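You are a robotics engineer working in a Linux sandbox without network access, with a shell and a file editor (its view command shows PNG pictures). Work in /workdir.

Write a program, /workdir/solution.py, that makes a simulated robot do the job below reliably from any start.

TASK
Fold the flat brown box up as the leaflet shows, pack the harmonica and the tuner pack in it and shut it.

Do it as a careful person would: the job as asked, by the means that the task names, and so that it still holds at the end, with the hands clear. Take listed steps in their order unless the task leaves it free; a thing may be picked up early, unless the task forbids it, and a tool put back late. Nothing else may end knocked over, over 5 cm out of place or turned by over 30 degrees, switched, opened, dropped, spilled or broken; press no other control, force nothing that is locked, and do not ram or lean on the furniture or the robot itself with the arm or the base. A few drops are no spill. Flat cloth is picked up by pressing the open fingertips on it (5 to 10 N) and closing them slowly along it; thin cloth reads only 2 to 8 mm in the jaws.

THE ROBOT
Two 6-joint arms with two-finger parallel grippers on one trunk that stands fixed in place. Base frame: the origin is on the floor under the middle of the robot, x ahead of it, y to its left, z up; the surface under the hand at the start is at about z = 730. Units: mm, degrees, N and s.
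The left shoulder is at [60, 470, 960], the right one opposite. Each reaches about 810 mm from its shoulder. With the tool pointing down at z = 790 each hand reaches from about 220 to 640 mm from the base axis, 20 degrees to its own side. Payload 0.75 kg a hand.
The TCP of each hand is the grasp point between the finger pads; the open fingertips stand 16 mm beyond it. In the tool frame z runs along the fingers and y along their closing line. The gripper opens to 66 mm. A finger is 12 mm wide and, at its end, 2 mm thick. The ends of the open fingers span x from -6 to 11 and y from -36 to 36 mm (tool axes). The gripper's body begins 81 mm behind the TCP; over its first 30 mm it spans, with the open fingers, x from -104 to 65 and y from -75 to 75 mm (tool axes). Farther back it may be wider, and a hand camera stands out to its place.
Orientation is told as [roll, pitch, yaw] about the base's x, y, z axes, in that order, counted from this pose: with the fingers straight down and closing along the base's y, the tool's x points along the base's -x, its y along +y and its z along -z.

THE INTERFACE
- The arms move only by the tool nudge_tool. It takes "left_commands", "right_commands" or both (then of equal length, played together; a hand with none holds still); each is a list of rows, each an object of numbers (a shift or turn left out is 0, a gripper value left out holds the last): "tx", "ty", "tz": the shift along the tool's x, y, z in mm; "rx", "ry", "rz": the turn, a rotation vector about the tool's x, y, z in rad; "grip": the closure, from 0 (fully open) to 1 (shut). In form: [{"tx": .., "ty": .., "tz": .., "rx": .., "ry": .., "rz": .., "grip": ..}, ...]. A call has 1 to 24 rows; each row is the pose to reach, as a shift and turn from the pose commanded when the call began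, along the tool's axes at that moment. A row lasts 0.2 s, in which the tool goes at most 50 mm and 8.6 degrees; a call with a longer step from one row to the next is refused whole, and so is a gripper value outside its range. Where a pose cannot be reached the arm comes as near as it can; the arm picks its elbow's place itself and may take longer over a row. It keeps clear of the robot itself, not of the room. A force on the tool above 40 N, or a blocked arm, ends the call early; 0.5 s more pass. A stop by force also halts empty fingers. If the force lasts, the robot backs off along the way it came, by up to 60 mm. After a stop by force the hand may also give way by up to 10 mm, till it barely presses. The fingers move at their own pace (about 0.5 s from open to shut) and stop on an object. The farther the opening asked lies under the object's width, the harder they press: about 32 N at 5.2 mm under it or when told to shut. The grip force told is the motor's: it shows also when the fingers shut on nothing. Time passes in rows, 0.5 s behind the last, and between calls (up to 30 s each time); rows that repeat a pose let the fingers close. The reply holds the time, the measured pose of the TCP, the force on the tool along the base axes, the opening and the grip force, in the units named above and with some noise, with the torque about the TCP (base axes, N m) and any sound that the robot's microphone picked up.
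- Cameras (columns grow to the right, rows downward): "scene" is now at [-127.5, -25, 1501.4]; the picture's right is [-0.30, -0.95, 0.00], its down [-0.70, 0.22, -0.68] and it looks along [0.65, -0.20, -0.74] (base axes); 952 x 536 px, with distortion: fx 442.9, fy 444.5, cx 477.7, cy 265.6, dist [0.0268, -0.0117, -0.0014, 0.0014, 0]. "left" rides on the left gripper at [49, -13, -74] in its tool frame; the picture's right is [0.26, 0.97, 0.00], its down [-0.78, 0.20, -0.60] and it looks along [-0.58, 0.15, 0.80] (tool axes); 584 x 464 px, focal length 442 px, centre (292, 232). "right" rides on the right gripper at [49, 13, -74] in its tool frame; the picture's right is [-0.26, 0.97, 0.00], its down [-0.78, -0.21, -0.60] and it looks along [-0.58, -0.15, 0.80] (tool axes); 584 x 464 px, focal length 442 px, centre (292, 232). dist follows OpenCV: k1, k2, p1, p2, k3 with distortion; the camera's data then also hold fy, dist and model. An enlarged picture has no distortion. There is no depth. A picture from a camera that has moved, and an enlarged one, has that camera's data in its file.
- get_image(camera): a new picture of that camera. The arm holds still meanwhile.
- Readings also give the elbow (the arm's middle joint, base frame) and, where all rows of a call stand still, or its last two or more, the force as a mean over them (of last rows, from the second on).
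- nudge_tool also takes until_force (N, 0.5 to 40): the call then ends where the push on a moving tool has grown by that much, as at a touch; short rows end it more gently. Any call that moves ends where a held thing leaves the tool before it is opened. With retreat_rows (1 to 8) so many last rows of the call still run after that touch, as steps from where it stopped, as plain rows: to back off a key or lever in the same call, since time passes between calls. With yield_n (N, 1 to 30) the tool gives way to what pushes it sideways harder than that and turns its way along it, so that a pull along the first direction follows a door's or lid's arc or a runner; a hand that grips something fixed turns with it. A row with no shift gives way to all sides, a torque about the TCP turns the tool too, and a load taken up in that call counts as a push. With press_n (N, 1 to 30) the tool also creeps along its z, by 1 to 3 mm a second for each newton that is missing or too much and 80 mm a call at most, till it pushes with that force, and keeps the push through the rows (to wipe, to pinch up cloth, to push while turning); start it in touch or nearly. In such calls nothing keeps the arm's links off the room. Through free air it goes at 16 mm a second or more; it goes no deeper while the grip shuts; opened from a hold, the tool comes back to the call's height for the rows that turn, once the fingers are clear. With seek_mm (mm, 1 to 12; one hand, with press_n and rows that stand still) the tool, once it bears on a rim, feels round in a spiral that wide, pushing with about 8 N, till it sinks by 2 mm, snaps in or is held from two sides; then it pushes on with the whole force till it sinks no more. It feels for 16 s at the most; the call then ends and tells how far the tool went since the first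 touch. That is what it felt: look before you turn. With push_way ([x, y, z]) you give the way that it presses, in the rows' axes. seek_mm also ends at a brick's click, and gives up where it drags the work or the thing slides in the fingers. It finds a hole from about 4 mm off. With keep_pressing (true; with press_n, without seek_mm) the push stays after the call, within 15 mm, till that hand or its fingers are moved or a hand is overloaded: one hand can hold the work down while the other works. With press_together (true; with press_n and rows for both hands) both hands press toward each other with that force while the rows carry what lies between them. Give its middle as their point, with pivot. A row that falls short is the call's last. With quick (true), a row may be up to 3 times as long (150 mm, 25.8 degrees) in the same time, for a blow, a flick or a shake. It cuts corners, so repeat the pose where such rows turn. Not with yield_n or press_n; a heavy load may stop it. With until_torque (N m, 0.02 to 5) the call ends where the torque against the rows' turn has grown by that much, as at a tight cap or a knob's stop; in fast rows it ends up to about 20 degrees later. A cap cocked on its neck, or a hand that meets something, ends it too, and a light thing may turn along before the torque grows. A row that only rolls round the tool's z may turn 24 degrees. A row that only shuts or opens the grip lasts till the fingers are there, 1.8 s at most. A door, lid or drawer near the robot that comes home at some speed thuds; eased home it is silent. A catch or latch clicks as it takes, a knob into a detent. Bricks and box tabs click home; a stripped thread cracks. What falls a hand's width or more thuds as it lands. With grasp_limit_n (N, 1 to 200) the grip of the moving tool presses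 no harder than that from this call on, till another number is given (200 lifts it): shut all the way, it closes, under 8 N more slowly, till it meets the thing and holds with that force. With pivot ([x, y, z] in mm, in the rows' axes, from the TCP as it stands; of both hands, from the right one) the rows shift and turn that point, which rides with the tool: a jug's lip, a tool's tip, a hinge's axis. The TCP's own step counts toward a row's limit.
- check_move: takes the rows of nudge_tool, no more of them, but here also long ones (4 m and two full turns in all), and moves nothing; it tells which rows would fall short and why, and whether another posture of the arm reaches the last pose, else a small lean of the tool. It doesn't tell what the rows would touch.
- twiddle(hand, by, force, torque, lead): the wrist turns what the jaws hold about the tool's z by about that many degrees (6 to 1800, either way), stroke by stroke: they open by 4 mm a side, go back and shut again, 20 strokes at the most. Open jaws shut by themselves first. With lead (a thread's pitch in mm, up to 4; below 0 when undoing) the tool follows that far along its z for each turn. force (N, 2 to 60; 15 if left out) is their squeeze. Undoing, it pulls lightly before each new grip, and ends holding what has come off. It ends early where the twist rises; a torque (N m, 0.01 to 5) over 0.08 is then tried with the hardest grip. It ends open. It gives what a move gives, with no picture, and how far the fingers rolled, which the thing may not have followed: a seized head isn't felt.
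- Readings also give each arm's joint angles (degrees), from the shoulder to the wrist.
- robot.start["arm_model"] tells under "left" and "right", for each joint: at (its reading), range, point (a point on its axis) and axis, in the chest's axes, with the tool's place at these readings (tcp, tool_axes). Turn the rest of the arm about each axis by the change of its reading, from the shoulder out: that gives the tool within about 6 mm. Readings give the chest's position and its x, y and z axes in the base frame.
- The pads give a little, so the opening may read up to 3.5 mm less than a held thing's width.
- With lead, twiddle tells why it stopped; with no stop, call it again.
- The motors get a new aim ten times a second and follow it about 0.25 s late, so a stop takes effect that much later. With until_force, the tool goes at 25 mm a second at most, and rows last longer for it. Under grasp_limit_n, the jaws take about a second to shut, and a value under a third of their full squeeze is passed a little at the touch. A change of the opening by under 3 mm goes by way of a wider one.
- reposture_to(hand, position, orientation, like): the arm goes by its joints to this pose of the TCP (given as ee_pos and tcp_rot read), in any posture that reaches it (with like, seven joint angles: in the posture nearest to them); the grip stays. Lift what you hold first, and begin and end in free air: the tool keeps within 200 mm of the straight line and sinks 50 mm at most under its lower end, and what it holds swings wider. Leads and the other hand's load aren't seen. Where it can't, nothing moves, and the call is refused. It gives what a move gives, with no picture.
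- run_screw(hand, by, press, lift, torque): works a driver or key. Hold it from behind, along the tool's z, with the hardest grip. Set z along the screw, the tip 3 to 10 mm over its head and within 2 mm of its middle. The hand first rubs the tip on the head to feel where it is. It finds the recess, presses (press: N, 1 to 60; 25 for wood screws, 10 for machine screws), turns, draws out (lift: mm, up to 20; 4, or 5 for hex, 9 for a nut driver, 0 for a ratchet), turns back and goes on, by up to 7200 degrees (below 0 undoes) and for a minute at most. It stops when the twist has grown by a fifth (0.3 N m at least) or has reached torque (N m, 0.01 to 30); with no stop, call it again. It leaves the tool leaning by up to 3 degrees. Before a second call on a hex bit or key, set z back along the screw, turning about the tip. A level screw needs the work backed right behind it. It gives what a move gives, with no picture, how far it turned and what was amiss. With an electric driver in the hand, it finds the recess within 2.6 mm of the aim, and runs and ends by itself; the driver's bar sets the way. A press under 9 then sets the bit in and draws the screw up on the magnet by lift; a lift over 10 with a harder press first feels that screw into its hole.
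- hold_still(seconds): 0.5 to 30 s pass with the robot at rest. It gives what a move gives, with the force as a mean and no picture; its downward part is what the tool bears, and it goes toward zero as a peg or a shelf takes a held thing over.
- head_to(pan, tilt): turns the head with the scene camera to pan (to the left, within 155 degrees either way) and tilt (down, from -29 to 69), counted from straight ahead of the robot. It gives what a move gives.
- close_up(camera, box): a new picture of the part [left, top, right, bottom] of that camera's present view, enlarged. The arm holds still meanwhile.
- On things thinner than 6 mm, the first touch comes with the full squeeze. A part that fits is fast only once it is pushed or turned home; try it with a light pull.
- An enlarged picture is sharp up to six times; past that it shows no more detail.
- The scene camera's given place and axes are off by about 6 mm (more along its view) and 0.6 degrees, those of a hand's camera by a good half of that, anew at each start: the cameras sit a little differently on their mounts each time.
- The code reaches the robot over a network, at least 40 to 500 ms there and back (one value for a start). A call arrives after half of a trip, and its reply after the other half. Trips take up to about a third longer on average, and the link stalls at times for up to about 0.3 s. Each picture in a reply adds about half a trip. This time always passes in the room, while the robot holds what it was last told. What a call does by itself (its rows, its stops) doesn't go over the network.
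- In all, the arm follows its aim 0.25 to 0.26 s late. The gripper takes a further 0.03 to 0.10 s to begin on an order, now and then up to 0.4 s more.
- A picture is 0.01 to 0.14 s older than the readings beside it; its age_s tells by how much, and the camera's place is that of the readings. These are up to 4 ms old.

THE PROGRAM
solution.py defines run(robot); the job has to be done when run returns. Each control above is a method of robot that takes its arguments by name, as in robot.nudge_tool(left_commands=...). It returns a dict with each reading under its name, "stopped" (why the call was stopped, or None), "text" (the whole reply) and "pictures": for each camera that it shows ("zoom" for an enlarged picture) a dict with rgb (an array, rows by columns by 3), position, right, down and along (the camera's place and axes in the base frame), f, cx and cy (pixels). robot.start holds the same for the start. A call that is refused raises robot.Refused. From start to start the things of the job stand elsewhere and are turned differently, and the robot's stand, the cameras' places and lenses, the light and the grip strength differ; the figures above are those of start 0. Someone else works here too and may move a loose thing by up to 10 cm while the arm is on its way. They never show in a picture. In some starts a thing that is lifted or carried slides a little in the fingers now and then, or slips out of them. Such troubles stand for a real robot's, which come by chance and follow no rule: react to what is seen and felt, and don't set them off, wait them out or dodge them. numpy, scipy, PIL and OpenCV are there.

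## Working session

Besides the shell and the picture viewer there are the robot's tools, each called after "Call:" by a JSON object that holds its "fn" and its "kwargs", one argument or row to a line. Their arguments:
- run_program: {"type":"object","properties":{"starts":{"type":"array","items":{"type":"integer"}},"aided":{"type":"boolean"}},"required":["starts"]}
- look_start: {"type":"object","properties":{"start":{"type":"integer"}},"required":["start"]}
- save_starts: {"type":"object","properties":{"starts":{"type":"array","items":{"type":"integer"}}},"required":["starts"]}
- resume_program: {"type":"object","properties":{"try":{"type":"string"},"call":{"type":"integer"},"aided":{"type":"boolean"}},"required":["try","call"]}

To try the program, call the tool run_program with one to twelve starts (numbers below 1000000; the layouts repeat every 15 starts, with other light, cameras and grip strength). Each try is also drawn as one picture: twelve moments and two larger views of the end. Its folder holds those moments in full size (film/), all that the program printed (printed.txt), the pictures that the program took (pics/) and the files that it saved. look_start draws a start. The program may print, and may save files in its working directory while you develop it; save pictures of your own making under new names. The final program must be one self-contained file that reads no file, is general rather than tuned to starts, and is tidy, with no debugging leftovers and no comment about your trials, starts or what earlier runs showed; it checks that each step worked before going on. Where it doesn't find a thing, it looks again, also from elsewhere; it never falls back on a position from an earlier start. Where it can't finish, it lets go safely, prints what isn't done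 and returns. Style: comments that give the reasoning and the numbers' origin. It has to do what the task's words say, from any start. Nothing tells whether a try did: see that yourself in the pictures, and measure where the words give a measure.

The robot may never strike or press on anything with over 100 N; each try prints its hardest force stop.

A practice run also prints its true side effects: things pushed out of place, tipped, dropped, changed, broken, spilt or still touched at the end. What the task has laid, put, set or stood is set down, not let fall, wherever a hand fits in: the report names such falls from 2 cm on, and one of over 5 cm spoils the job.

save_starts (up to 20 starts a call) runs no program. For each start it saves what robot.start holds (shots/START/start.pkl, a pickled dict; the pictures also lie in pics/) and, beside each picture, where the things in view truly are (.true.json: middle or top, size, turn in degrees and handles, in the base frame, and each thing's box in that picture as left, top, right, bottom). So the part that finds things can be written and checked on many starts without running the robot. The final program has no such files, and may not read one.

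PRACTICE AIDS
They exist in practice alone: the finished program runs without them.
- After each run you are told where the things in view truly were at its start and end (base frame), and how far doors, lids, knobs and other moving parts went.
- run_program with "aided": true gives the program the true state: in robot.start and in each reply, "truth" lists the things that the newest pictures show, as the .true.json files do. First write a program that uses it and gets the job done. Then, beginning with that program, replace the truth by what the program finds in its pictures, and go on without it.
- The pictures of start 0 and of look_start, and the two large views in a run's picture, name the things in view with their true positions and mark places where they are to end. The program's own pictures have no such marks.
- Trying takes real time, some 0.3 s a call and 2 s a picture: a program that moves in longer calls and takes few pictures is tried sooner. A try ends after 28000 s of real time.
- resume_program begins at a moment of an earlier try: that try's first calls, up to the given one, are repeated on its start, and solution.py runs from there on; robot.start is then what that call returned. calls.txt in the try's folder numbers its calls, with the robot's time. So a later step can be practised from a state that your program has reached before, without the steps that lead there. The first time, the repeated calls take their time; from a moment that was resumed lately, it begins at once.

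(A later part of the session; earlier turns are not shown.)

```bash
cd /workdir && sed -n 1,330p src/e_job.py
```

```text
# ---------------------------------------------------------------------------- the job

CLEAR = 80.0        # fingertip height that passes over the 53 mm walls and the ears
LID_BACK = "back", 0, 60     # the scan for an open lid, which leans with the back wall
ITEMS = {"harmonica": (102, 27, 20), "tuner pack": (70, 48, 22)}


def strain(hand, way):
    """By how much (mm or degrees) an arm at a waypoint is too near its stops, its wrist's
    dead point or the plate; below 0 it is at ease."""
    p = way.p - way.R @ TIP
    stretch, q = np.linalg.norm(p - HAND * way.R[:, 2] - shoulder(hand)) - REACH, inverse(hand, p, way.R)
    if q is None:
        return stretch
    room = ((p + BODY @ way.R.T)[:, ::2] - PLATE).max(1).min()
    return max(stretch, 19 - q[4], q[4] - 120, abs(q[5]) - 168, 10 - room)


def easiest(hand, choices, ways):
    """The first choice that leaves the arm at ease at all of ways(choice), or the nearest to it."""
    strains = []
    for choice in choices:
        strains.append(max(strain(hand, w) for w in ways(choice)))
        if strains[-1] < 0:
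            return choice
    if min(strains) > 8:
        raise Trouble("a place is out of the %s hand's reach" % hand)
    return choices[np.argmin(strains)]


def hook_choices(hand, s, flat):
    """Tool axes for hooking side s. To get under a flat side, the hand is rolled so that the
    outer finger's pad is a ramp."""
    return [turn(Y, s * roll) @ leaning(hand, lean) for roll in ((14, 11, 8) if flat else (8, 4, 0, -4))
            for lean in (22, 15, 29, 36, 42, 8)]


def raised(way, height):
    return Way(way.p + height * Z, way.R, way.gap)


class Job:
    def __init__(self, robot):
        self.rig = Rig(robot)
        self.eyes = Eyes(self.rig)
        self.box = Box(420, 30, 0)      # the middle of the space before the robot
        self.board = None
        self.over = 1                   # which side is to overhang the board
        self.locked = set()             # creases that the tabs hold square

    # ---- looking

    def look(self, *scans):
        """Find the box anew and measure creases: each scan is (name, lowest, highest angle)."""
        box = self.box
        corners = [box.corners({scan[0]: scan[end] for scan in scans}) for end in (1, 2)]
        view = self.eyes.scene(np.concatenate(corners + [box.corners()]), 30)
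        locate(view, box, scans, self.locked)

    def rests(self, name, least, most, *others):
        """Whether a crease now rests at the least angle or more."""
        self.look(*others, (name, -30 if "ear" in name[0] else 0, most))
        return self.box.angles[name] >= least

    def gaze(self, hand, spot, R):
        """A waypoint from which a hand's camera looks at a spot of the blank, from as near to
        that as the arm reaches."""
        sight = R @ [-0.58, 0.15 * HANDS[hand], 0.80]
        tip = np.array([*spot, 0]) + sight * 125 / sight[2] - 25 * R[:, 0]
        ways = [self.box.way(tip, R, OPEN) for _ in range(12)]
        for i, way in enumerate(ways):
            way.p[0] = np.clip(way.p[0], 300, 470)
            way.p[:2] += unit(shoulder(hand) - way.p)[:2] * 15 * i
        return easiest(hand, ways, lambda way: [way])

    def survey(self):
        """Find the blank, then look at it with both hands in their working postures and so
        measure how far the arms and cameras are from where they are read."""
        eyes, box = self.eyes, self.box
        wide = eyes.scene(box.corners(), 130)
        search(wide, box, 144, 15)
        count = fit(wide, box)
        say("blank", count, box.p, box.yaw)
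        views = [wide]
        for left, right in ((((70, 130), spatula("left", 35)), ((70, -270), spatula("right", 40))),
                            (((-80, 130), leaning("left", 25, -X)), ((-70, -160), leaning("right", 8))),
                            (((60, 110), spatula("left", 0)), ((80, -150), spatula("right", 10))),
                            (((-70, 110), leaning("left", 12)), ((-80, -270), leaning("right", 25, X)))):
            self.rig.move(settle=True, left=[self.gaze("left", *left)], right=[self.gaze("right", *right)])
            views += [eyes.hand(hand) for hand in HANDS]
        views.append(eyes.scene(box.corners(), 40))
        agreed = eyes.calibrate(box, views)
        self.board = find_board(wide, box)
        calibrated(self, agreed, views)
        return agreed > 0.7 and self.board is not None

    # ---- small moves

    def above(self, hand, way, height=CLEAR):
        """Waypoints that rise, cross over and end above a waypoint."""
        p, R = self.rig.arms[hand].tip()
        z = BOARD_TOP + height
        rise = [Way([p[0], p[1], z], R)] if p[2] < z - 1 else []
        return rise + [Way([way.p[0], way.p[1], max(z, way.p[2])], way.R, way.gap)]

    def approach(self, height=CLEAR, **ways):
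        """Bring hands over the top to waypoints in free air and take out their sag there."""
        self.rig.move(settle=True, **{hand: self.above(hand, w, height) + [w] for hand, w in ways.items()})

    def let_up(self, hand, height=8.0):
        p, R = self.rig.arms[hand].tip()
        return [Way(p + Z, R), Way(p + height * Z, R)]

    def pressing(self, hand, spot, force, leans, gap=0, closing=None):
        """A hovering waypoint, and those from there to the shut fingertips pressing on a spot."""
        def ways(R):
            p = np.array([*spot, CARD + lowest(R, gap)])
            return [self.box.way(p + 22 * Z, R, gap), self.box.way(p + 2 * Z, R, pace=SLOW),
                    self.box.way(p, R, force=-force * Z)]
        choices = [turn(Y, -out) @ leaning(hand, lean, closing) for out in (0, -4, -8, 6, 12, 18, 24, 30) for lean in leans]
        return ways(easiest(hand, choices, ways))

    def placed(self, name, angles, tilt):
        Rp, pp = self.box.fold(name, angles)
        return (tilt[0] @ Rp, tilt[0] @ pp + tilt[1]) if tilt else (Rp, pp)

    def against(self, name, spot, R, gap, which, angles, push=0.0, along=0.0, off=0.0, tilt=None, **how):
        """A waypoint with a finger on a panel's outer face, the creases being at the given
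        angles. It pushes into the face and along it to the crease, or stands off it."""
        Rp, pp = self.placed(name, angles, tilt)
        p = touching(name, (Rp, pp), spot, R, gap, which) - off * Rp[:, 2]
        way = self.box.way(p, R, gap, Rp @ (push * Z - along * PANELS[name][1]), **how)
        way.angles, way.tilt = angles, tilt
        return way

    def astride(self, name, spot, R, which, angles, wall, clear=0.0, **how):
        """As against, with the other finger that far behind the outer face of a wall, so
        that the wall takes none of the push."""
        (Rp, pp), (_, outward, _, outline) = self.box.fold(wall, angles), PANELS[wall]
        shut = touching(name, self.box.fold(name, angles), spot, R, 0, which)
        points, apart = (shut + finger(-which, 0) @ R.T - pp) @ Rp, -which * R[:, 1] @ Rp
        gap = OPEN
        for _ in range(2):
            height = (points + gap * apart) @ outward
            low = height < max(max(np.array(outline) @ outward[:2]), height.min() + 1)
            gap = min(OPEN, (points[low, 2].max() + clear) / -apart[2])
        return self.against(name, spot, R, gap, which, angles, **how)

    def hook(self, hand, s, R, depth, angles, push=0.0, along=0.0, off=0.0, tilt=None, **how):
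        """As against, for the outer finger of an open hand at the free edge of a side."""
        Rp, pp = self.placed(("side", s), angles, tilt)
        p = hooking(("side", s), (Rp, pp), depth, R, OPEN, s * HANDS[hand]) + [s * off, 60 * HANDS[hand], 0]
        way = self.box.way(p, R, OPEN, Rp @ (push * Z - along * s * X), **how)
        way.angles, way.tilt = angles, tilt
        return way

    def wait(self, seconds):
        self.rig.call("hold_still", seconds=seconds)

    def hold_floor(self, hand, spot, leans, gap=0, closing=None):
        """Press the floor down at a spot, unless the hand does so already."""
        hover, *press = self.pressing(hand, spot, 24 if gap else 20, leans, gap, closing)
        arm = self.rig.arms[hand]
        if arm.force[2] > -15 or np.linalg.norm(arm.tip()[0] - press[-1].p) > 6:
            self.rig.move(**{hand: self.let_up(hand) + self.above(hand, hover) + [hover] + press})

    # ---- the sides

    def slide(self):
        """No finger gets under card that lies flat. Push the blank by the edges of its two
        ends till one side overhangs the board, by 9 mm or as far as keeps it in reach."""
        box, board = self.box, self.board

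        def effort(goal):
            s, there = int(np.sign(goal)), board.p - box.p + goal * board.R[:, 0]
            return max(-6, *(min(max(strain("left", Way(way.p + there, way.R)) for way in self.hooks("left", side, R, side == s))
                                 for R in hook_choices("left", side, side == s)) for side in (1, -1)))

        goal = min([goal for goal in (35, -35, -45, -55, -65, -75) if goal == -75 or board.p[0] + goal < (460 if goal > 0 else 432)], key=effort)
        self.over = int(np.sign(goal))
        say("goal", goal, effort(goal))
        ends = {"left": (82.6, 163), "right": (72.7, -305)}

        def short(hand):
            return goal - (box.p + box.R @ Y * ends[hand][1] - board.p) @ board.R[:, 0]

        def pushes(hand):
            s, (x, y) = np.sign(short(hand)), ends[hand]
            R = reaching(hand, box.p[0] - s * x, 30)
            start = np.array([-s * (x + 11), y, lowest(R, 0)])
            end = start + X * (short(hand) + s * 9)
            return [box.way(start + 15 * Z, R, 0), box.way(start, R, force=-6 * Z, pace=SLOW, rest=1),
                    box.way(end, R, force=s * 3 * X - 6 * Z, pace=7, rest=1),
                    box.way(end - 4 * s * X, R), box.way(end - 4 * s * X + 25 * Z, R)]

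        self.approach(**{hand: pushes(hand)[0] for hand in HANDS})
        before = box.p
        self.look()
        if np.linalg.norm(box.p - before) > 4:
            return False
        self.rig.move(**{hand: pushes(hand) for hand in HANDS})
        box.put(*(box.p + board.R[:, 0] * (0.65 * short("left") + 0.35 * short("right")))[:2], board.yaw)
        self.look()
        return all(abs(short(hand)) < 5 for hand in HANDS)

    def hooks(self, hand, s, R, flat):
        """The waypoints that decide whether a hand reaches to fold a side."""
        return [self.hook(hand, s, R, 5 if flat else 11, {("side", s): a}, off=7) for a in (0 if flat else 20, 90, 130)]

    def hook_axes(self, hand, s, flat):
        return easiest(hand, hook_choices(hand, s, flat), lambda R: self.hooks(hand, s, R, flat))

    def start_crease(self):
        """The other side lies on the board: press it flat and tip the rest of the blank up by
        the overhanging one, which leaves it raised. The nearer hand takes the far side."""
        s = self.over
        hand, presser = ("right", "left") if s < 0 and self.box.p[1] > 40 else ("left", "right")
        other, R = ("side", -s), self.hook_axes(hand, s, True)

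        def tipped(angle, **how):
            T = turn(Y, -s * angle)
            return self.hook(hand, s, R, 5, {other: angle}, tilt=(T, (np.eye(3) - T) @ [-s * 86.5, 0, CARD / 2]), **how)

        hover, *press = self.pressing(presser, (126 if s < 0 else -114, 45 * HANDS[presser]), 20, (20, 12, 28, 36))
        self.approach(**{hand: raised(tipped(0, off=7), 20), presser: hover})
        self.rig.move(**{hand: [tipped(0, off=7, pace=SLOW, rest=1)], presser: press})
        see(self, "beside")
        self.rig.move(**{hand: [tipped(0, along=7, pace=4, rest=1)]
                         + [tipped(a, along=7, push=1.5, pace=20) for a in (4, 12, 22, 32, 42)]})
        self.wait(0.5)
        see(self, "tipped")
        self.rig.move(**{hand: [tipped(a, along=4, pace=30) for a in (32, 22, 12, 5)]
                         + [tipped(0, along=3, pace=SLOW), tipped(0, off=7)]})
        self.box.angles[other] = 20
        self.rig.move(**{hand: self.let_up(hand, 60), presser: self.let_up(presser, 60)})
        return self.rests(other, 11, 40)

    def hold_blank(self):
        self.hold_floor("right", (0, -50), (42, 36, 30))

    def fold_side(self, which):
        """Swing a side over and press it down to 148 degrees, so that it springs back upright."""
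        s = which * self.over
        side, rest = ("side", s), self.box.angles["side", s]
        R, depth = self.hook_axes("left", s, not rest), 11 if rest else 5
        self.hold_blank()
        self.approach(left=self.hook("left", s, R, depth, {}, off=8))
        see(self, "beside side")

        def at(angle, **how):
            below = np.interp(angle, (40, 80), (depth, 12)) if angle < 90 else 12 * np.sin(np.radians(angle))
            return self.hook("left", s, R, below, {side: angle}, **how)

        along = 5 if rest else 11
        self.rig.move(left=[at(rest, along=along, pace=4, rest=1)] + [
            at(a, along=np.interp(a, (30, 80), (along, 0)), push=min(4.5, (a - rest) / (15 if rest else 3)), pace=SLOW)
            for a in np.arange(132, rest + 3, -10)[::-1]] + [at(148, push=14, pace=4)])
        self.wait(8)
        see(self, "side held")
        self.box.angles.update({side: 89, ("front ear", s): -23, ("back ear", s): -23})
        self.rig.move(left=[at(a) for a in (135, 118, 100, 86)] + [at(86, off=7), raised(at(86, off=7), 45)])
        return self.rests(side, 76, 110)

    # ---- the ears

    def fold_front_ear(self, which):
        self.hold_blank()
        return self.fold_ear("left", ("front ear", which * self.over))

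    def fold_back_ear(self, s):
        self.hold_front()
        self.rig.move(right=self.let_up("right"))
        return self.fold_ear("right", ("back ear", s))

    def fold_ear(self, hand, name, deepest=160):
        """Sweep an ear in with one finger's pad, then take it on the other's and pinch it
        towards its side, so far that it springs back square. The first push is low down,
        or it would fold the side rather than the ear."""
        s, end = name[1], HANDS[hand]
        side, outer = ("side", s), s * end

        def swept(R, angle, **how):
            return self.against(name, (s * 103, end * 120), R, 36, outer, {name: angle, side: 89}, **how)

        def pinched(R, angle, clear=0.0, **how):
            return self.astride(name, (s * 112, end * 120), R, -outer, {name: angle, side: 94}, side, clear, **how)

        R = easiest(hand, [turn(Y, -out) @ leaning(hand, lean) for out in (0, 8, 16) for lean in (30, 22, 38, 14)],
                           lambda R: [swept(R, -30, off=10), swept(R, 100), pinched(R, 45, off=12), pinched(R, deepest)])
        self.approach(**{hand: swept(R, -32, off=7)})
        self.box.angles[name] = 50
        start = pinched(R, 42, 20, off=12)
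        back = swept(R, 45, off=5)
        self.rig.move(**{hand: [swept(R, a, push=np.interp(a, (-25, 20), (0, 1.5)), pace=14) for a in np.linspace(-25, 100, 8)]
                         + [swept(R, 72), back, Way(back.p + self.box.R @ [0, end * 32, 0], R=back.R),
                            Way(start.p + self.box.R @ [0, end * 20, 0], start.R, OPEN), start]})
        self.rig.move(**{hand: [pinched(R, a, np.interp(a, (95, 135), (16, 0)), push=0.7, pace=12)
                                for a in np.linspace(50, deepest, 8)]})
        self.wait(1.2)
        see(self, "ear held")
        self.box.angles[name], free = 88, pinched(R, 85, 10, off=6)
        self.rig.move(**{hand: [pinched(R, a, pace=16) for a in (140, 120, 100)] + [pinched(R, 86, 6), free, raised(free, 55)]})
        return self.rests(name, 68, 110)

    # ---- the front wall

    def get_under(self, hand, edge, to_x=None):
        """The other hand tips the box up by its near side, and may carry it to another x,
        while this one puts its lower finger under the panel that ends at y = edge."""
        box, side, end = self.box, ("side", -1), HANDS[hand]
        holder = "left" if hand == "right" else "right"
        Rp, pp = box.fold(side)
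        grip, T = pp + Rp @ [-116, 0, CARD / 2], turn(X, end * 7)
        pivot = Y * (-200 if end > 0 else 83)
        up = pivot + T @ (grip - pivot) + 6 * Z
        R = easiest(holder, [turn(Y, box.angles[side] - 90) @ leaning(holder, lean, -X) for lean in (18, 10, 2, 26)],
                           lambda R: [box.way(grip, R), box.way(up, T @ R)])
        take, lift = box.way(grip, R, 40), box.way(up, T @ R, pace=SLOW)
        if to_x:
            box.put(to_x, box.p[1], 0)
        spade = easiest(hand, [spatula(hand, 42, yaw) for yaw in (0, 10, 20)],
                               lambda R: [box.way([-20, end * 30, 55], R)])

        def lower_tip(inward, z, **how):
            return box.way([-20, edge - end * inward, z] - end * spade @ Y * OPEN / 2, spade, OPEN, **how)

        self.rig.move(**{holder: self.let_up(holder)})
        self.approach(**{holder: take, hand: lower_tip(-18, 24)})
        self.rig.move(**{holder: [Way(take.p, take.R, 0, rest=2), lift, box.way(up, T @ R, pace=SLOW)]})
```

```bash
cd /workdir && sed -n 331,640p src/e_job.py; cat src/f_run.py
```

```text
        see(self, "lifted", (0, -60, 0), 330)
        self.rig.move(**{hand: [lower_tip(8, 22, pace=12), lower_tip(24, 13, pace=12)]})
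        self.rig.move(**{holder: [box.way(grip + 3 * Z, R, pace=SLOW), box.way(grip + 3 * Z, R, 40, rest=1)]})
        return spade

    def on_inner(self, R, gap, which, front, top, inner, **how):
        spot = (-20, 175) if which > 0 else (-42, 182)
        return self.against("inner", spot, R, gap, which, {"front": front, "top": top, "inner": inner}, **how)

    def raise_front(self):
        """Lift the front wall with the lower finger and start the crease along its top."""
        spade = self.get_under("left", 195)
        self.hold_floor("right", (40, -15), (42, 36, 30))
        self.box.angles["front"] = 6
        self.look(("front", 0, 14))
        self.rig.move(left=[self.on_inner(spade, OPEN, 1, a, 4, 3, push=2.5, pace=16) for a in (20, 34, 48, 62, 76, 90)]
                      + [self.on_inner(spade, OPEN, 1, 90, a, 10, push=5.5, pace=SLOW) for a in (15, 30)])
        see(self, "front up", half=130)
        self.rig.move(left=[self.on_inner(spade, OPEN, 1, a, 15, 2) for a in (85, 65, 48)]
                      + [self.on_inner(spade, OPEN, 1, 48, 15, 2, off=8)])
        self.box.angles.update(front=45, top=9)
        p = self.rig.arms["left"].tip()[0]
        self.rig.move(left=[Way(p + self.box.R @ [0, 50, 25], spade)])
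        return self.rests("front", 28, 70)

    def roll_front(self):
        """The upper finger rolls the inner wall over and down; the lower one backs the front
        wall, which would otherwise give way outward. Closing then drives the tabs home."""
        box = self.box
        out = easiest("left", range(0, 26, 5), lambda out: [box.way([-42, 70, 14], turn(Y, -out) @ spatula("left", -6))])

        def axes(lean):
            return turn(Y, -out) @ spatula("left", lean)

        def straddle(total):
            top, R = min(97, 0.84 * total), axes(np.interp(total, (95, 155), (25, -6)))
            return self.astride("inner", (-42, 183), R, -1, {"front": 90, "top": top, "inner": total - top},
                                "front", pace=6, push=4)

        R = axes(25)
        start = self.on_inner(R, 58, -1, 42, 8, 0, off=16)
        self.rig.move(left=[Way(start.p + box.R @ [0, 8, 30], R, 58), start])
        see(self, "behind", half=130)
        self.rig.move(left=[self.on_inner(R, 58, -1, a, 10, 2, push=2, pace=14) for a in (45, 60, 75, 89)]
                      + [self.on_inner(R, 58, -1, 90, 0.8 * a, 0.2 * a, push=3.5, pace=SLOW) for a in (30, 45, 60, 75)])
        self.rig.move(left=[straddle(a) for a in (90, 105, 120, 133, 146, 158)])

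        def rock(lean, gap=None, y=78.2, rest=1):
            return box.way([-42, y, 14], axes(lean), gap, rest=rest)

        self.rig.sounds = ""
        self.rig.move(left=[rock(-6, 0, 72), rock(0, y=75), rock(5), rock(0, rest=0), rock(-6)])
        for _ in range(4):
            self.rig.move(left=[rock(-6, 14), rock(5), rock(5, 0, rest=2), rock(0, rest=0), rock(-7)])
            see(self, "rocked", half=130)
            if "click" in self.rig.sounds:
                break
        square = ["front", "top", "inner", *((name, s) for name in ("side", "front ear") for s in (1, -1))]
        box.angles.update(dict.fromkeys(square, 90))
        self.locked = set(square)
        self.rig.move(left=[rock(-7, 30), rock(0)])
        self.look()
        return "click" in self.rig.sounds

    # ---- the back wall and the lid

    def hold_front(self):
        """The left hand, astride the finished front wall, grips it and presses it down."""
        R = self.rig.arms["left"].tip()[1]
        grip = Way(self.box.way([-42, 78.2, 16], R).p, R, 0, rest=2)
        if not self.rig.arms["left"].force.any():
            self.rig.move(left=[Way(grip.p, R, 30), grip, Way(grip.p, R, force=-20 * Z)])

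    def on_flap(self, R, back, lid, flap=2, **how):
        return self.against("flap", (-20, -308), R, OPEN, -1, {"back": back, "lid": lid, "flap": flap}, **how)

    def hold_tub(self):
        self.hold_floor("left", (0, 14), (20, 16, 24), OPEN, -X)

    def raise_back(self):
        """Stand the back wall up, and start the lid's crease while the floor is held down.
        The box is first carried to where both hands reach all round it."""
        p, R = self.rig.arms["left"].tip()
        self.rig.move(left=[Way(p, R), Way(p, R, 30, rest=1)])
        spade = self.get_under("right", -332, max(385, self.board.p[0] - BOARD_WIDTH / 2 + 88))
        self.hold_tub()
        self.box.angles["back"] = 3
        self.look(("back", 0, 8))
        self.rig.move(right=[self.on_flap(spade, a, 7, push=1, pace=30) for a in np.linspace(8, 90, 8)]
                      + [self.on_flap(spade, 90, a, push=2, pace=20) for a in (18, 30)])
        see(self, "lid creased", (0, -80, 100), 250)
        self.rig.move(right=[self.on_flap(spade, 90, 14, push=1, pace=20)])
        self.wait(3)
        self.rig.move(right=[self.on_flap(spade, a, 8) for a in (88, 74, 60, 46, 36, 28)])
        self.box.angles.update(back=38, lid=6)
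        self.rig.move(right=[self.draw_out("right", 145)])
        return self.rests("back", 18, 60)

    def draw_out(self, hand, distance):
        """A waypoint that draws the fingers back along themselves."""
        p, R = self.rig.arms[hand].tip()
        return Way(p - distance * R[:, 2], R)

    def come_in(self, hand, way, distance):
        """Bring a hand to a waypoint in free air along its fingers, from that far behind it."""
        self.rig.move(settle=True, **{hand: [Way(way.p - distance * way.R[:, 2], way.R, way.gap), way]})

    def gripping(self, name, spot, axes, angles, gap=None, lead=0.0, **how):
        """A waypoint with a panel between the fingertips. The tool axes are those on the flat
        blank; they turn on by lead about the crease, which takes up the play of the pads."""
        Rp, pp = self.box.fold(name, angles)
        R = Rp @ turn(np.cross(PANELS[name][1], Z), lead) @ axes
        way = self.box.way(pp + Rp @ [*spot, CARD / 2], R, gap, **how)
        way.angles = angles
        return way

    def roll_wing(self, s):
        """The lid gives way to the least push, so the fingers have to start the crease
        between them: grip the wing and roll it over. A slight pull keeps the lid straight."""
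        wing = ("wing", s)

        def rolled(angle, gap=None, **how):
            return self.gripping(wing, (s * 112, -252), aim([-s * 0.15, 1, 0], Z), {wing: angle}, gap, **how)

        pull = self.box.fold("lid")[0] @ (-2 * Y)
        self.come_in("right", rolled(0, OPEN), 95)
        self.rig.move(right=[rolled(0, 0, rest=2)] + [rolled(a, lead=8, force=pull) for a in np.linspace(7, 112, 8)])
        see(self, "wing rolled", (0, -150, 80), 220)
        self.box.angles[wing] = 59
        self.rig.move(right=[rolled(a) for a in (95, 75, 60)] + [rolled(60, 40, rest=1)])
        self.rig.move(right=[self.draw_out("right", 95)])
        return self.rests(wing, 35, 90, LID_BACK)

    def press_wing(self, s):
        """Push a wing upright by its edge, lay the lid back on the board and press the wing
        flat on it. It then rests just past square, and so will pass inside the side wall."""
        wing, rest, bend = ("wing", s), self.box.angles["back"], self.box.angles["lid"]

        def at(R, angle, back, **how):
            angles = {wing: angle, "back": back, "lid": bend * back / max(rest, 1)}
            return self.against(wing, (s * 113, -225), R, OPEN, -s, angles, **how)

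        R = easiest("right", [turn(Y, -s * roll) @ leaning("right", lean) for lean in (14, 22, 30) for roll in (6, 0)],
                           lambda R: [at(R, 55, rest, off=14), at(R, 95, rest), at(R, 100, 0), at(R, 170, 0)])
        start = at(R, 55, rest, off=14)
        self.approach(start.p[2] - BOARD_TOP + 60, right=start)
        self.rig.move(right=[at(R, a, rest, push=p, pace=SLOW) for a, p in ((60, 0), (78, 1.5), (95, 3))]
                      + [at(R, 100, b, push=3.5, pace=16) for b in np.linspace(rest, 0, 5)[1:]])
        see(self, "lid down", (0, -150, 80), 220)
        self.rig.move(right=[at(R, a, 0, push=p, pace=7) for a, p in ((118, 5), (136, 6), (154, 8), (170, 12))])
        self.wait(2)
        see(self, "wing flat", (0, -150, 80), 220)
        self.box.angles.update({wing: 95, "back": 2, "lid": 0})
        self.rig.move(right=[at(R, a, 0) for a in (150, 130, 110)] + [at(R, 95, 2), at(R, 90, 4, off=8)])
        self.rig.move(right=[self.draw_out("right", 60)])
        return self.rests(wing, 90, 120, LID_BACK)

    def fold_flap(self):
        """Grip the flap from above and roll it over, laying the lid back to stay in reach."""
        rest = self.box.angles["back"]

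        def rolled(angle, gap=None, **how):
            angles = {"flap": angle, "back": np.interp(angle, (40, 100), (rest, 25))}
            return self.gripping("flap", (-25, -312), aim(Y, Z), angles, gap, **how)

        self.come_in("right", rolled(0, OPEN), 45)
        see(self, "at flap", (0, -150, 130), 250)
        self.rig.move(right=[rolled(0, 0, rest=2)] + [rolled(a, lead=6) for a in np.linspace(7, 98, 8)])
        see(self, "flap rolled", (0, -150, 130), 250)
        self.box.angles["flap"] = 52
        self.rig.move(right=[rolled(a) for a in (84, 68, 52)] + [rolled(52, 40, rest=1)])
        self.rig.move(right=[self.draw_out("right", 40)])
        return self.rests("flap", 32, 80, LID_BACK)

    # ---- packing

    def seek(self, hand, name):
        """Where an item lies: on the board or in the box."""
        box = self.box
        end = box.p + box.R @ [0, 270 if hand == "left" else -440, 0]
        place = find_item(self.eyes.scene(np.array([end]), 170), name, self.board)
        return checked_item(self, name, place)

    def pack(self, hand, name, spot):
        """Take an item across its width and set it down lengthwise in the box. The hand
        leans along the item, and alike at both places, so that the item lands flat."""
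        box, (length, width, height) = self.box, ITEMS[name]
        self.rig.move(left=self.let_up("left", 85) + [self.pusher(190, 100, 30)])
        *p, yaw = self.seek(hand, name)

        def ways(choice):
            out, lean, about = choice
            R = leaning(hand, lean)
            over = turn(Y, out) @ turn(Z, yaw + about) @ R
            return [Way([*p, BOARD_TOP + lowest(over, OPEN) + 4], over), box.way([*spot, CARD + lowest(R, 0) + 4], R)]

        abouts = sorted((90, -90), key=lambda about: -HANDS[hand] * turn(Z, yaw + about)[:2, 1] @ (shoulder(hand)[:2] - p))
        take, put = ways(easiest(hand, [(out, lean, about) for out in (0, 4, 8) for lean in (6, 12, 18, 24, 30, 0)
                                        for about in abouts], ways))
        self.approach(**{hand: Way(take.p + 45 * Z, take.R, OPEN)})
        checked_item(self, name, find_item(self.eyes.hand(hand), name, self.board))
        self.rig.move(**{hand: [Way(take.p, take.R, pace=15), Way(take.p, take.R, 0, rest=2)]})
        see(self, "holds " + name, take.p - box.p)
        self.rig.move(carrying=True, settle=True, **{hand: [Way(take.p + 20 * Z, take.R, pace=SLOW), Way(take.p + CLEAR * Z, take.R),
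                                                            Way(put.p + CLEAR * Z, put.R), Way(put.p + 14 * Z, put.R, pace=20)]})
        see(self, "carries " + name)
        self.rig.move(**{hand: [Way(put.p, put.R, force=-3 * Z, pace=5, rest=1), Way(put.p, put.R, width + 9, rest=2),
                                Way(put.p + 25 * Z, put.R, pace=SLOW), Way(put.p + CLEAR * Z, put.R)]})
        checked_item(self, name, find_item(self.eyes.hand(hand), name, self.board))
        self.look(LID_BACK)
        return True

    # ---- shutting

    def pusher(self, y, z, lean, **how):
        """A waypoint for the rear side of the shut left fingertips, before the front wall."""
        out = easiest("left", range(0, 26, 5), lambda out: [self.box.way([-10, 62, 64], turn(Y, -out) @ leaning("left", 24))])
        R = turn(Y, -out) @ leaning("left", lean)
        return self.box.way([-10, y, z] + 5.1 * R[:, 0], R, 0, **how)

    def stand_lid(self):
        """The bent flap is a ramp under which the lower finger gets to the lid. It swings the lid
        far enough over to leave it standing. The left hand stops the box from sliding."""
        box = self.box

        def at(back, lid, **how):
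            R = spatula("right", np.interp(back + lid, (20, 90, 140), (52, 36, 50)))
            return self.against("lid", (-20, -268), R, OPEN, -1, {"back": back, "lid": lid}, **how)

        def low(y, z=0.0, **how):
            R = spatula("right", 52)
            return box.way([-20, y, z + 1.5] + R @ Y * OPEN / 2, R, OPEN, **how)

        self.approach(left=self.pusher(94, 25, 52), right=low(-335, 14))
        self.rig.move(left=[self.pusher(84, 25, 52, pace=5)], right=[low(-312, force=-3 * Z, pace=SLOW)])
        see(self, "at lid", (0, -120, 60), 260)
        self.rig.move(right=[low(-272, force=-3 * Z, pace=6)])
        see(self, "under lid", (0, -120, 60), 260)
        self.rig.move(right=[at(a, 3, push=0.7, pace=25) for a in np.linspace(12, 90, 7)]
                      + [at(90, a, push=1, pace=20) for a in (16, 28, 40, 52)])
        see(self, "lid over", (0, -60, 100), 260)
        box.angles.update(back=90, lid=52)
        return True

    def shut_lid(self):
        """The right hand's upper finger swings the lid over while the lower one backs the box.
        The left hand pushes the flap in over the front wall."""
        box, pusher = self.box, self.pusher

        def on_lid(back, lid, r=48, **how):
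            R = spatula("right", np.interp(lid, (52, 64, 90), (32, 38, 32)))
            return self.astride("lid", (0, -134.7 - r), R, 1, {"back": back, "lid": lid}, "back", **how)

        self.rig.move(right=[self.against("lid", (0, -205), spatula("right", 44), OPEN, -1, {"lid": 52}, pace=14),
                             self.against("lid", (0, -255), spatula("right", 32), OPEN, 1, {"lid": 52}, pace=14)])
        see(self, "upper on", (0, -30, 80), 260)
        self.rig.move(right=[self.against("lid", (0, -176), spatula("right", 32), OPEN, 1, {"lid": 52}, pace=14)])
        see(self, "slid", (0, -30, 80), 260)
        self.rig.move(right=[on_lid(90, a, push=2.5, along=-1, pace=5) for a in (58, 64)])
        see(self, "lid 64", (0, -30, 80), 260)
        box.angles.update(back=90, lid=64)
        self.rig.move(settle=True, left=[pusher(125, 40, 40), pusher(120, 82, 22)])
        see(self, "before flap", (0, 0, 60), 200)
        self.rig.move(left=[pusher(97, 84, 22, pace=SLOW), pusher(88, 72, 22, pace=5, force=-3 * Y),
                            pusher(78, 67, 26, pace=5, force=-4 * Y), pusher(65.5, 68, 36, pace=5, force=-5 * Y)])
        see(self, "flap in", (0, 0, 60), 200)
        self.rig.move(right=[on_lid(90, a, push=p, along=-1, pace=2) for a, p in ((72, 10), (80, 14))])
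        see(self, "lid 80", (0, 0, 60), 200)
        self.rig.move(left=[pusher(85, 72, 30), pusher(85, 95, 24), pusher(50, 95, 24)])
        see(self, "left off", (0, 0, 60), 200)
        self.rig.move(left=[pusher(50, 60, 24, pace=7, force=-4 * Z, rest=1)], right=[on_lid(90, 84, push=3)])
        see(self, "lid 90", (0, 0, 60), 200)
        self.rig.move(right=[on_lid(90, 84, off=6, clear=6)], left=self.let_up("left", 60))
        self.rig.move(right=[self.draw_out("right", 60)])
        box.angles.update({"back": 90, "lid": 90, "flap": 90})
        self.look(("lid", 0, 100))
        return True

    # ---- the whole job

    def steps(self):
        return [("find the blank", self.survey),
                ("slide it to the board's edge", self.slide),
                ("start a side's crease", self.start_crease),
                ("fold one side up", self.fold_side, 1),
                ("fold the other side up", self.fold_side, -1),
                ("fold one front ear in", self.fold_front_ear, -1),
                ("fold the other front ear in", self.fold_front_ear, 1),
                ("raise the front wall", self.raise_front),
                ("roll the front wall over and lock it", self.roll_front),
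                ("fold the far back ear in", self.fold_back_ear, 1),
                ("fold the near back ear in", self.fold_back_ear, -1),
                ("raise the back wall", self.raise_back),
                ("bend the far wing", self.roll_wing, 1),
                ("bend the near wing", self.roll_wing, -1),
                ("bend the flap", self.fold_flap),
                ("fold the far wing in", self.press_wing, 1),
                ("fold the near wing in", self.press_wing, -1),
                ("pack the harmonica", self.pack, "left", "harmonica", (34, 0)),
                ("pack the tuner pack", self.pack, "right", "tuner pack", (-24, 0)),
                ("stand the lid up", self.stand_lid),
                ("shut the lid", self.shut_lid)]


def run(robot):
    job = Job(robot)
    steps = job.steps()
    steps = resumed(job, steps)
    while steps:
        what, step, *arguments = steps[0]
        stage(what, job)
        for attempt in range(3):
            try:
                if step(*arguments):
                    break
                say("FAILED", what)
            except Trouble as trouble:
                say("TROUBLE", what, trouble)
                see(job, "trouble", (0, -60, 60), 260)
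                return
        else:
            return
        steps.pop(0)
```

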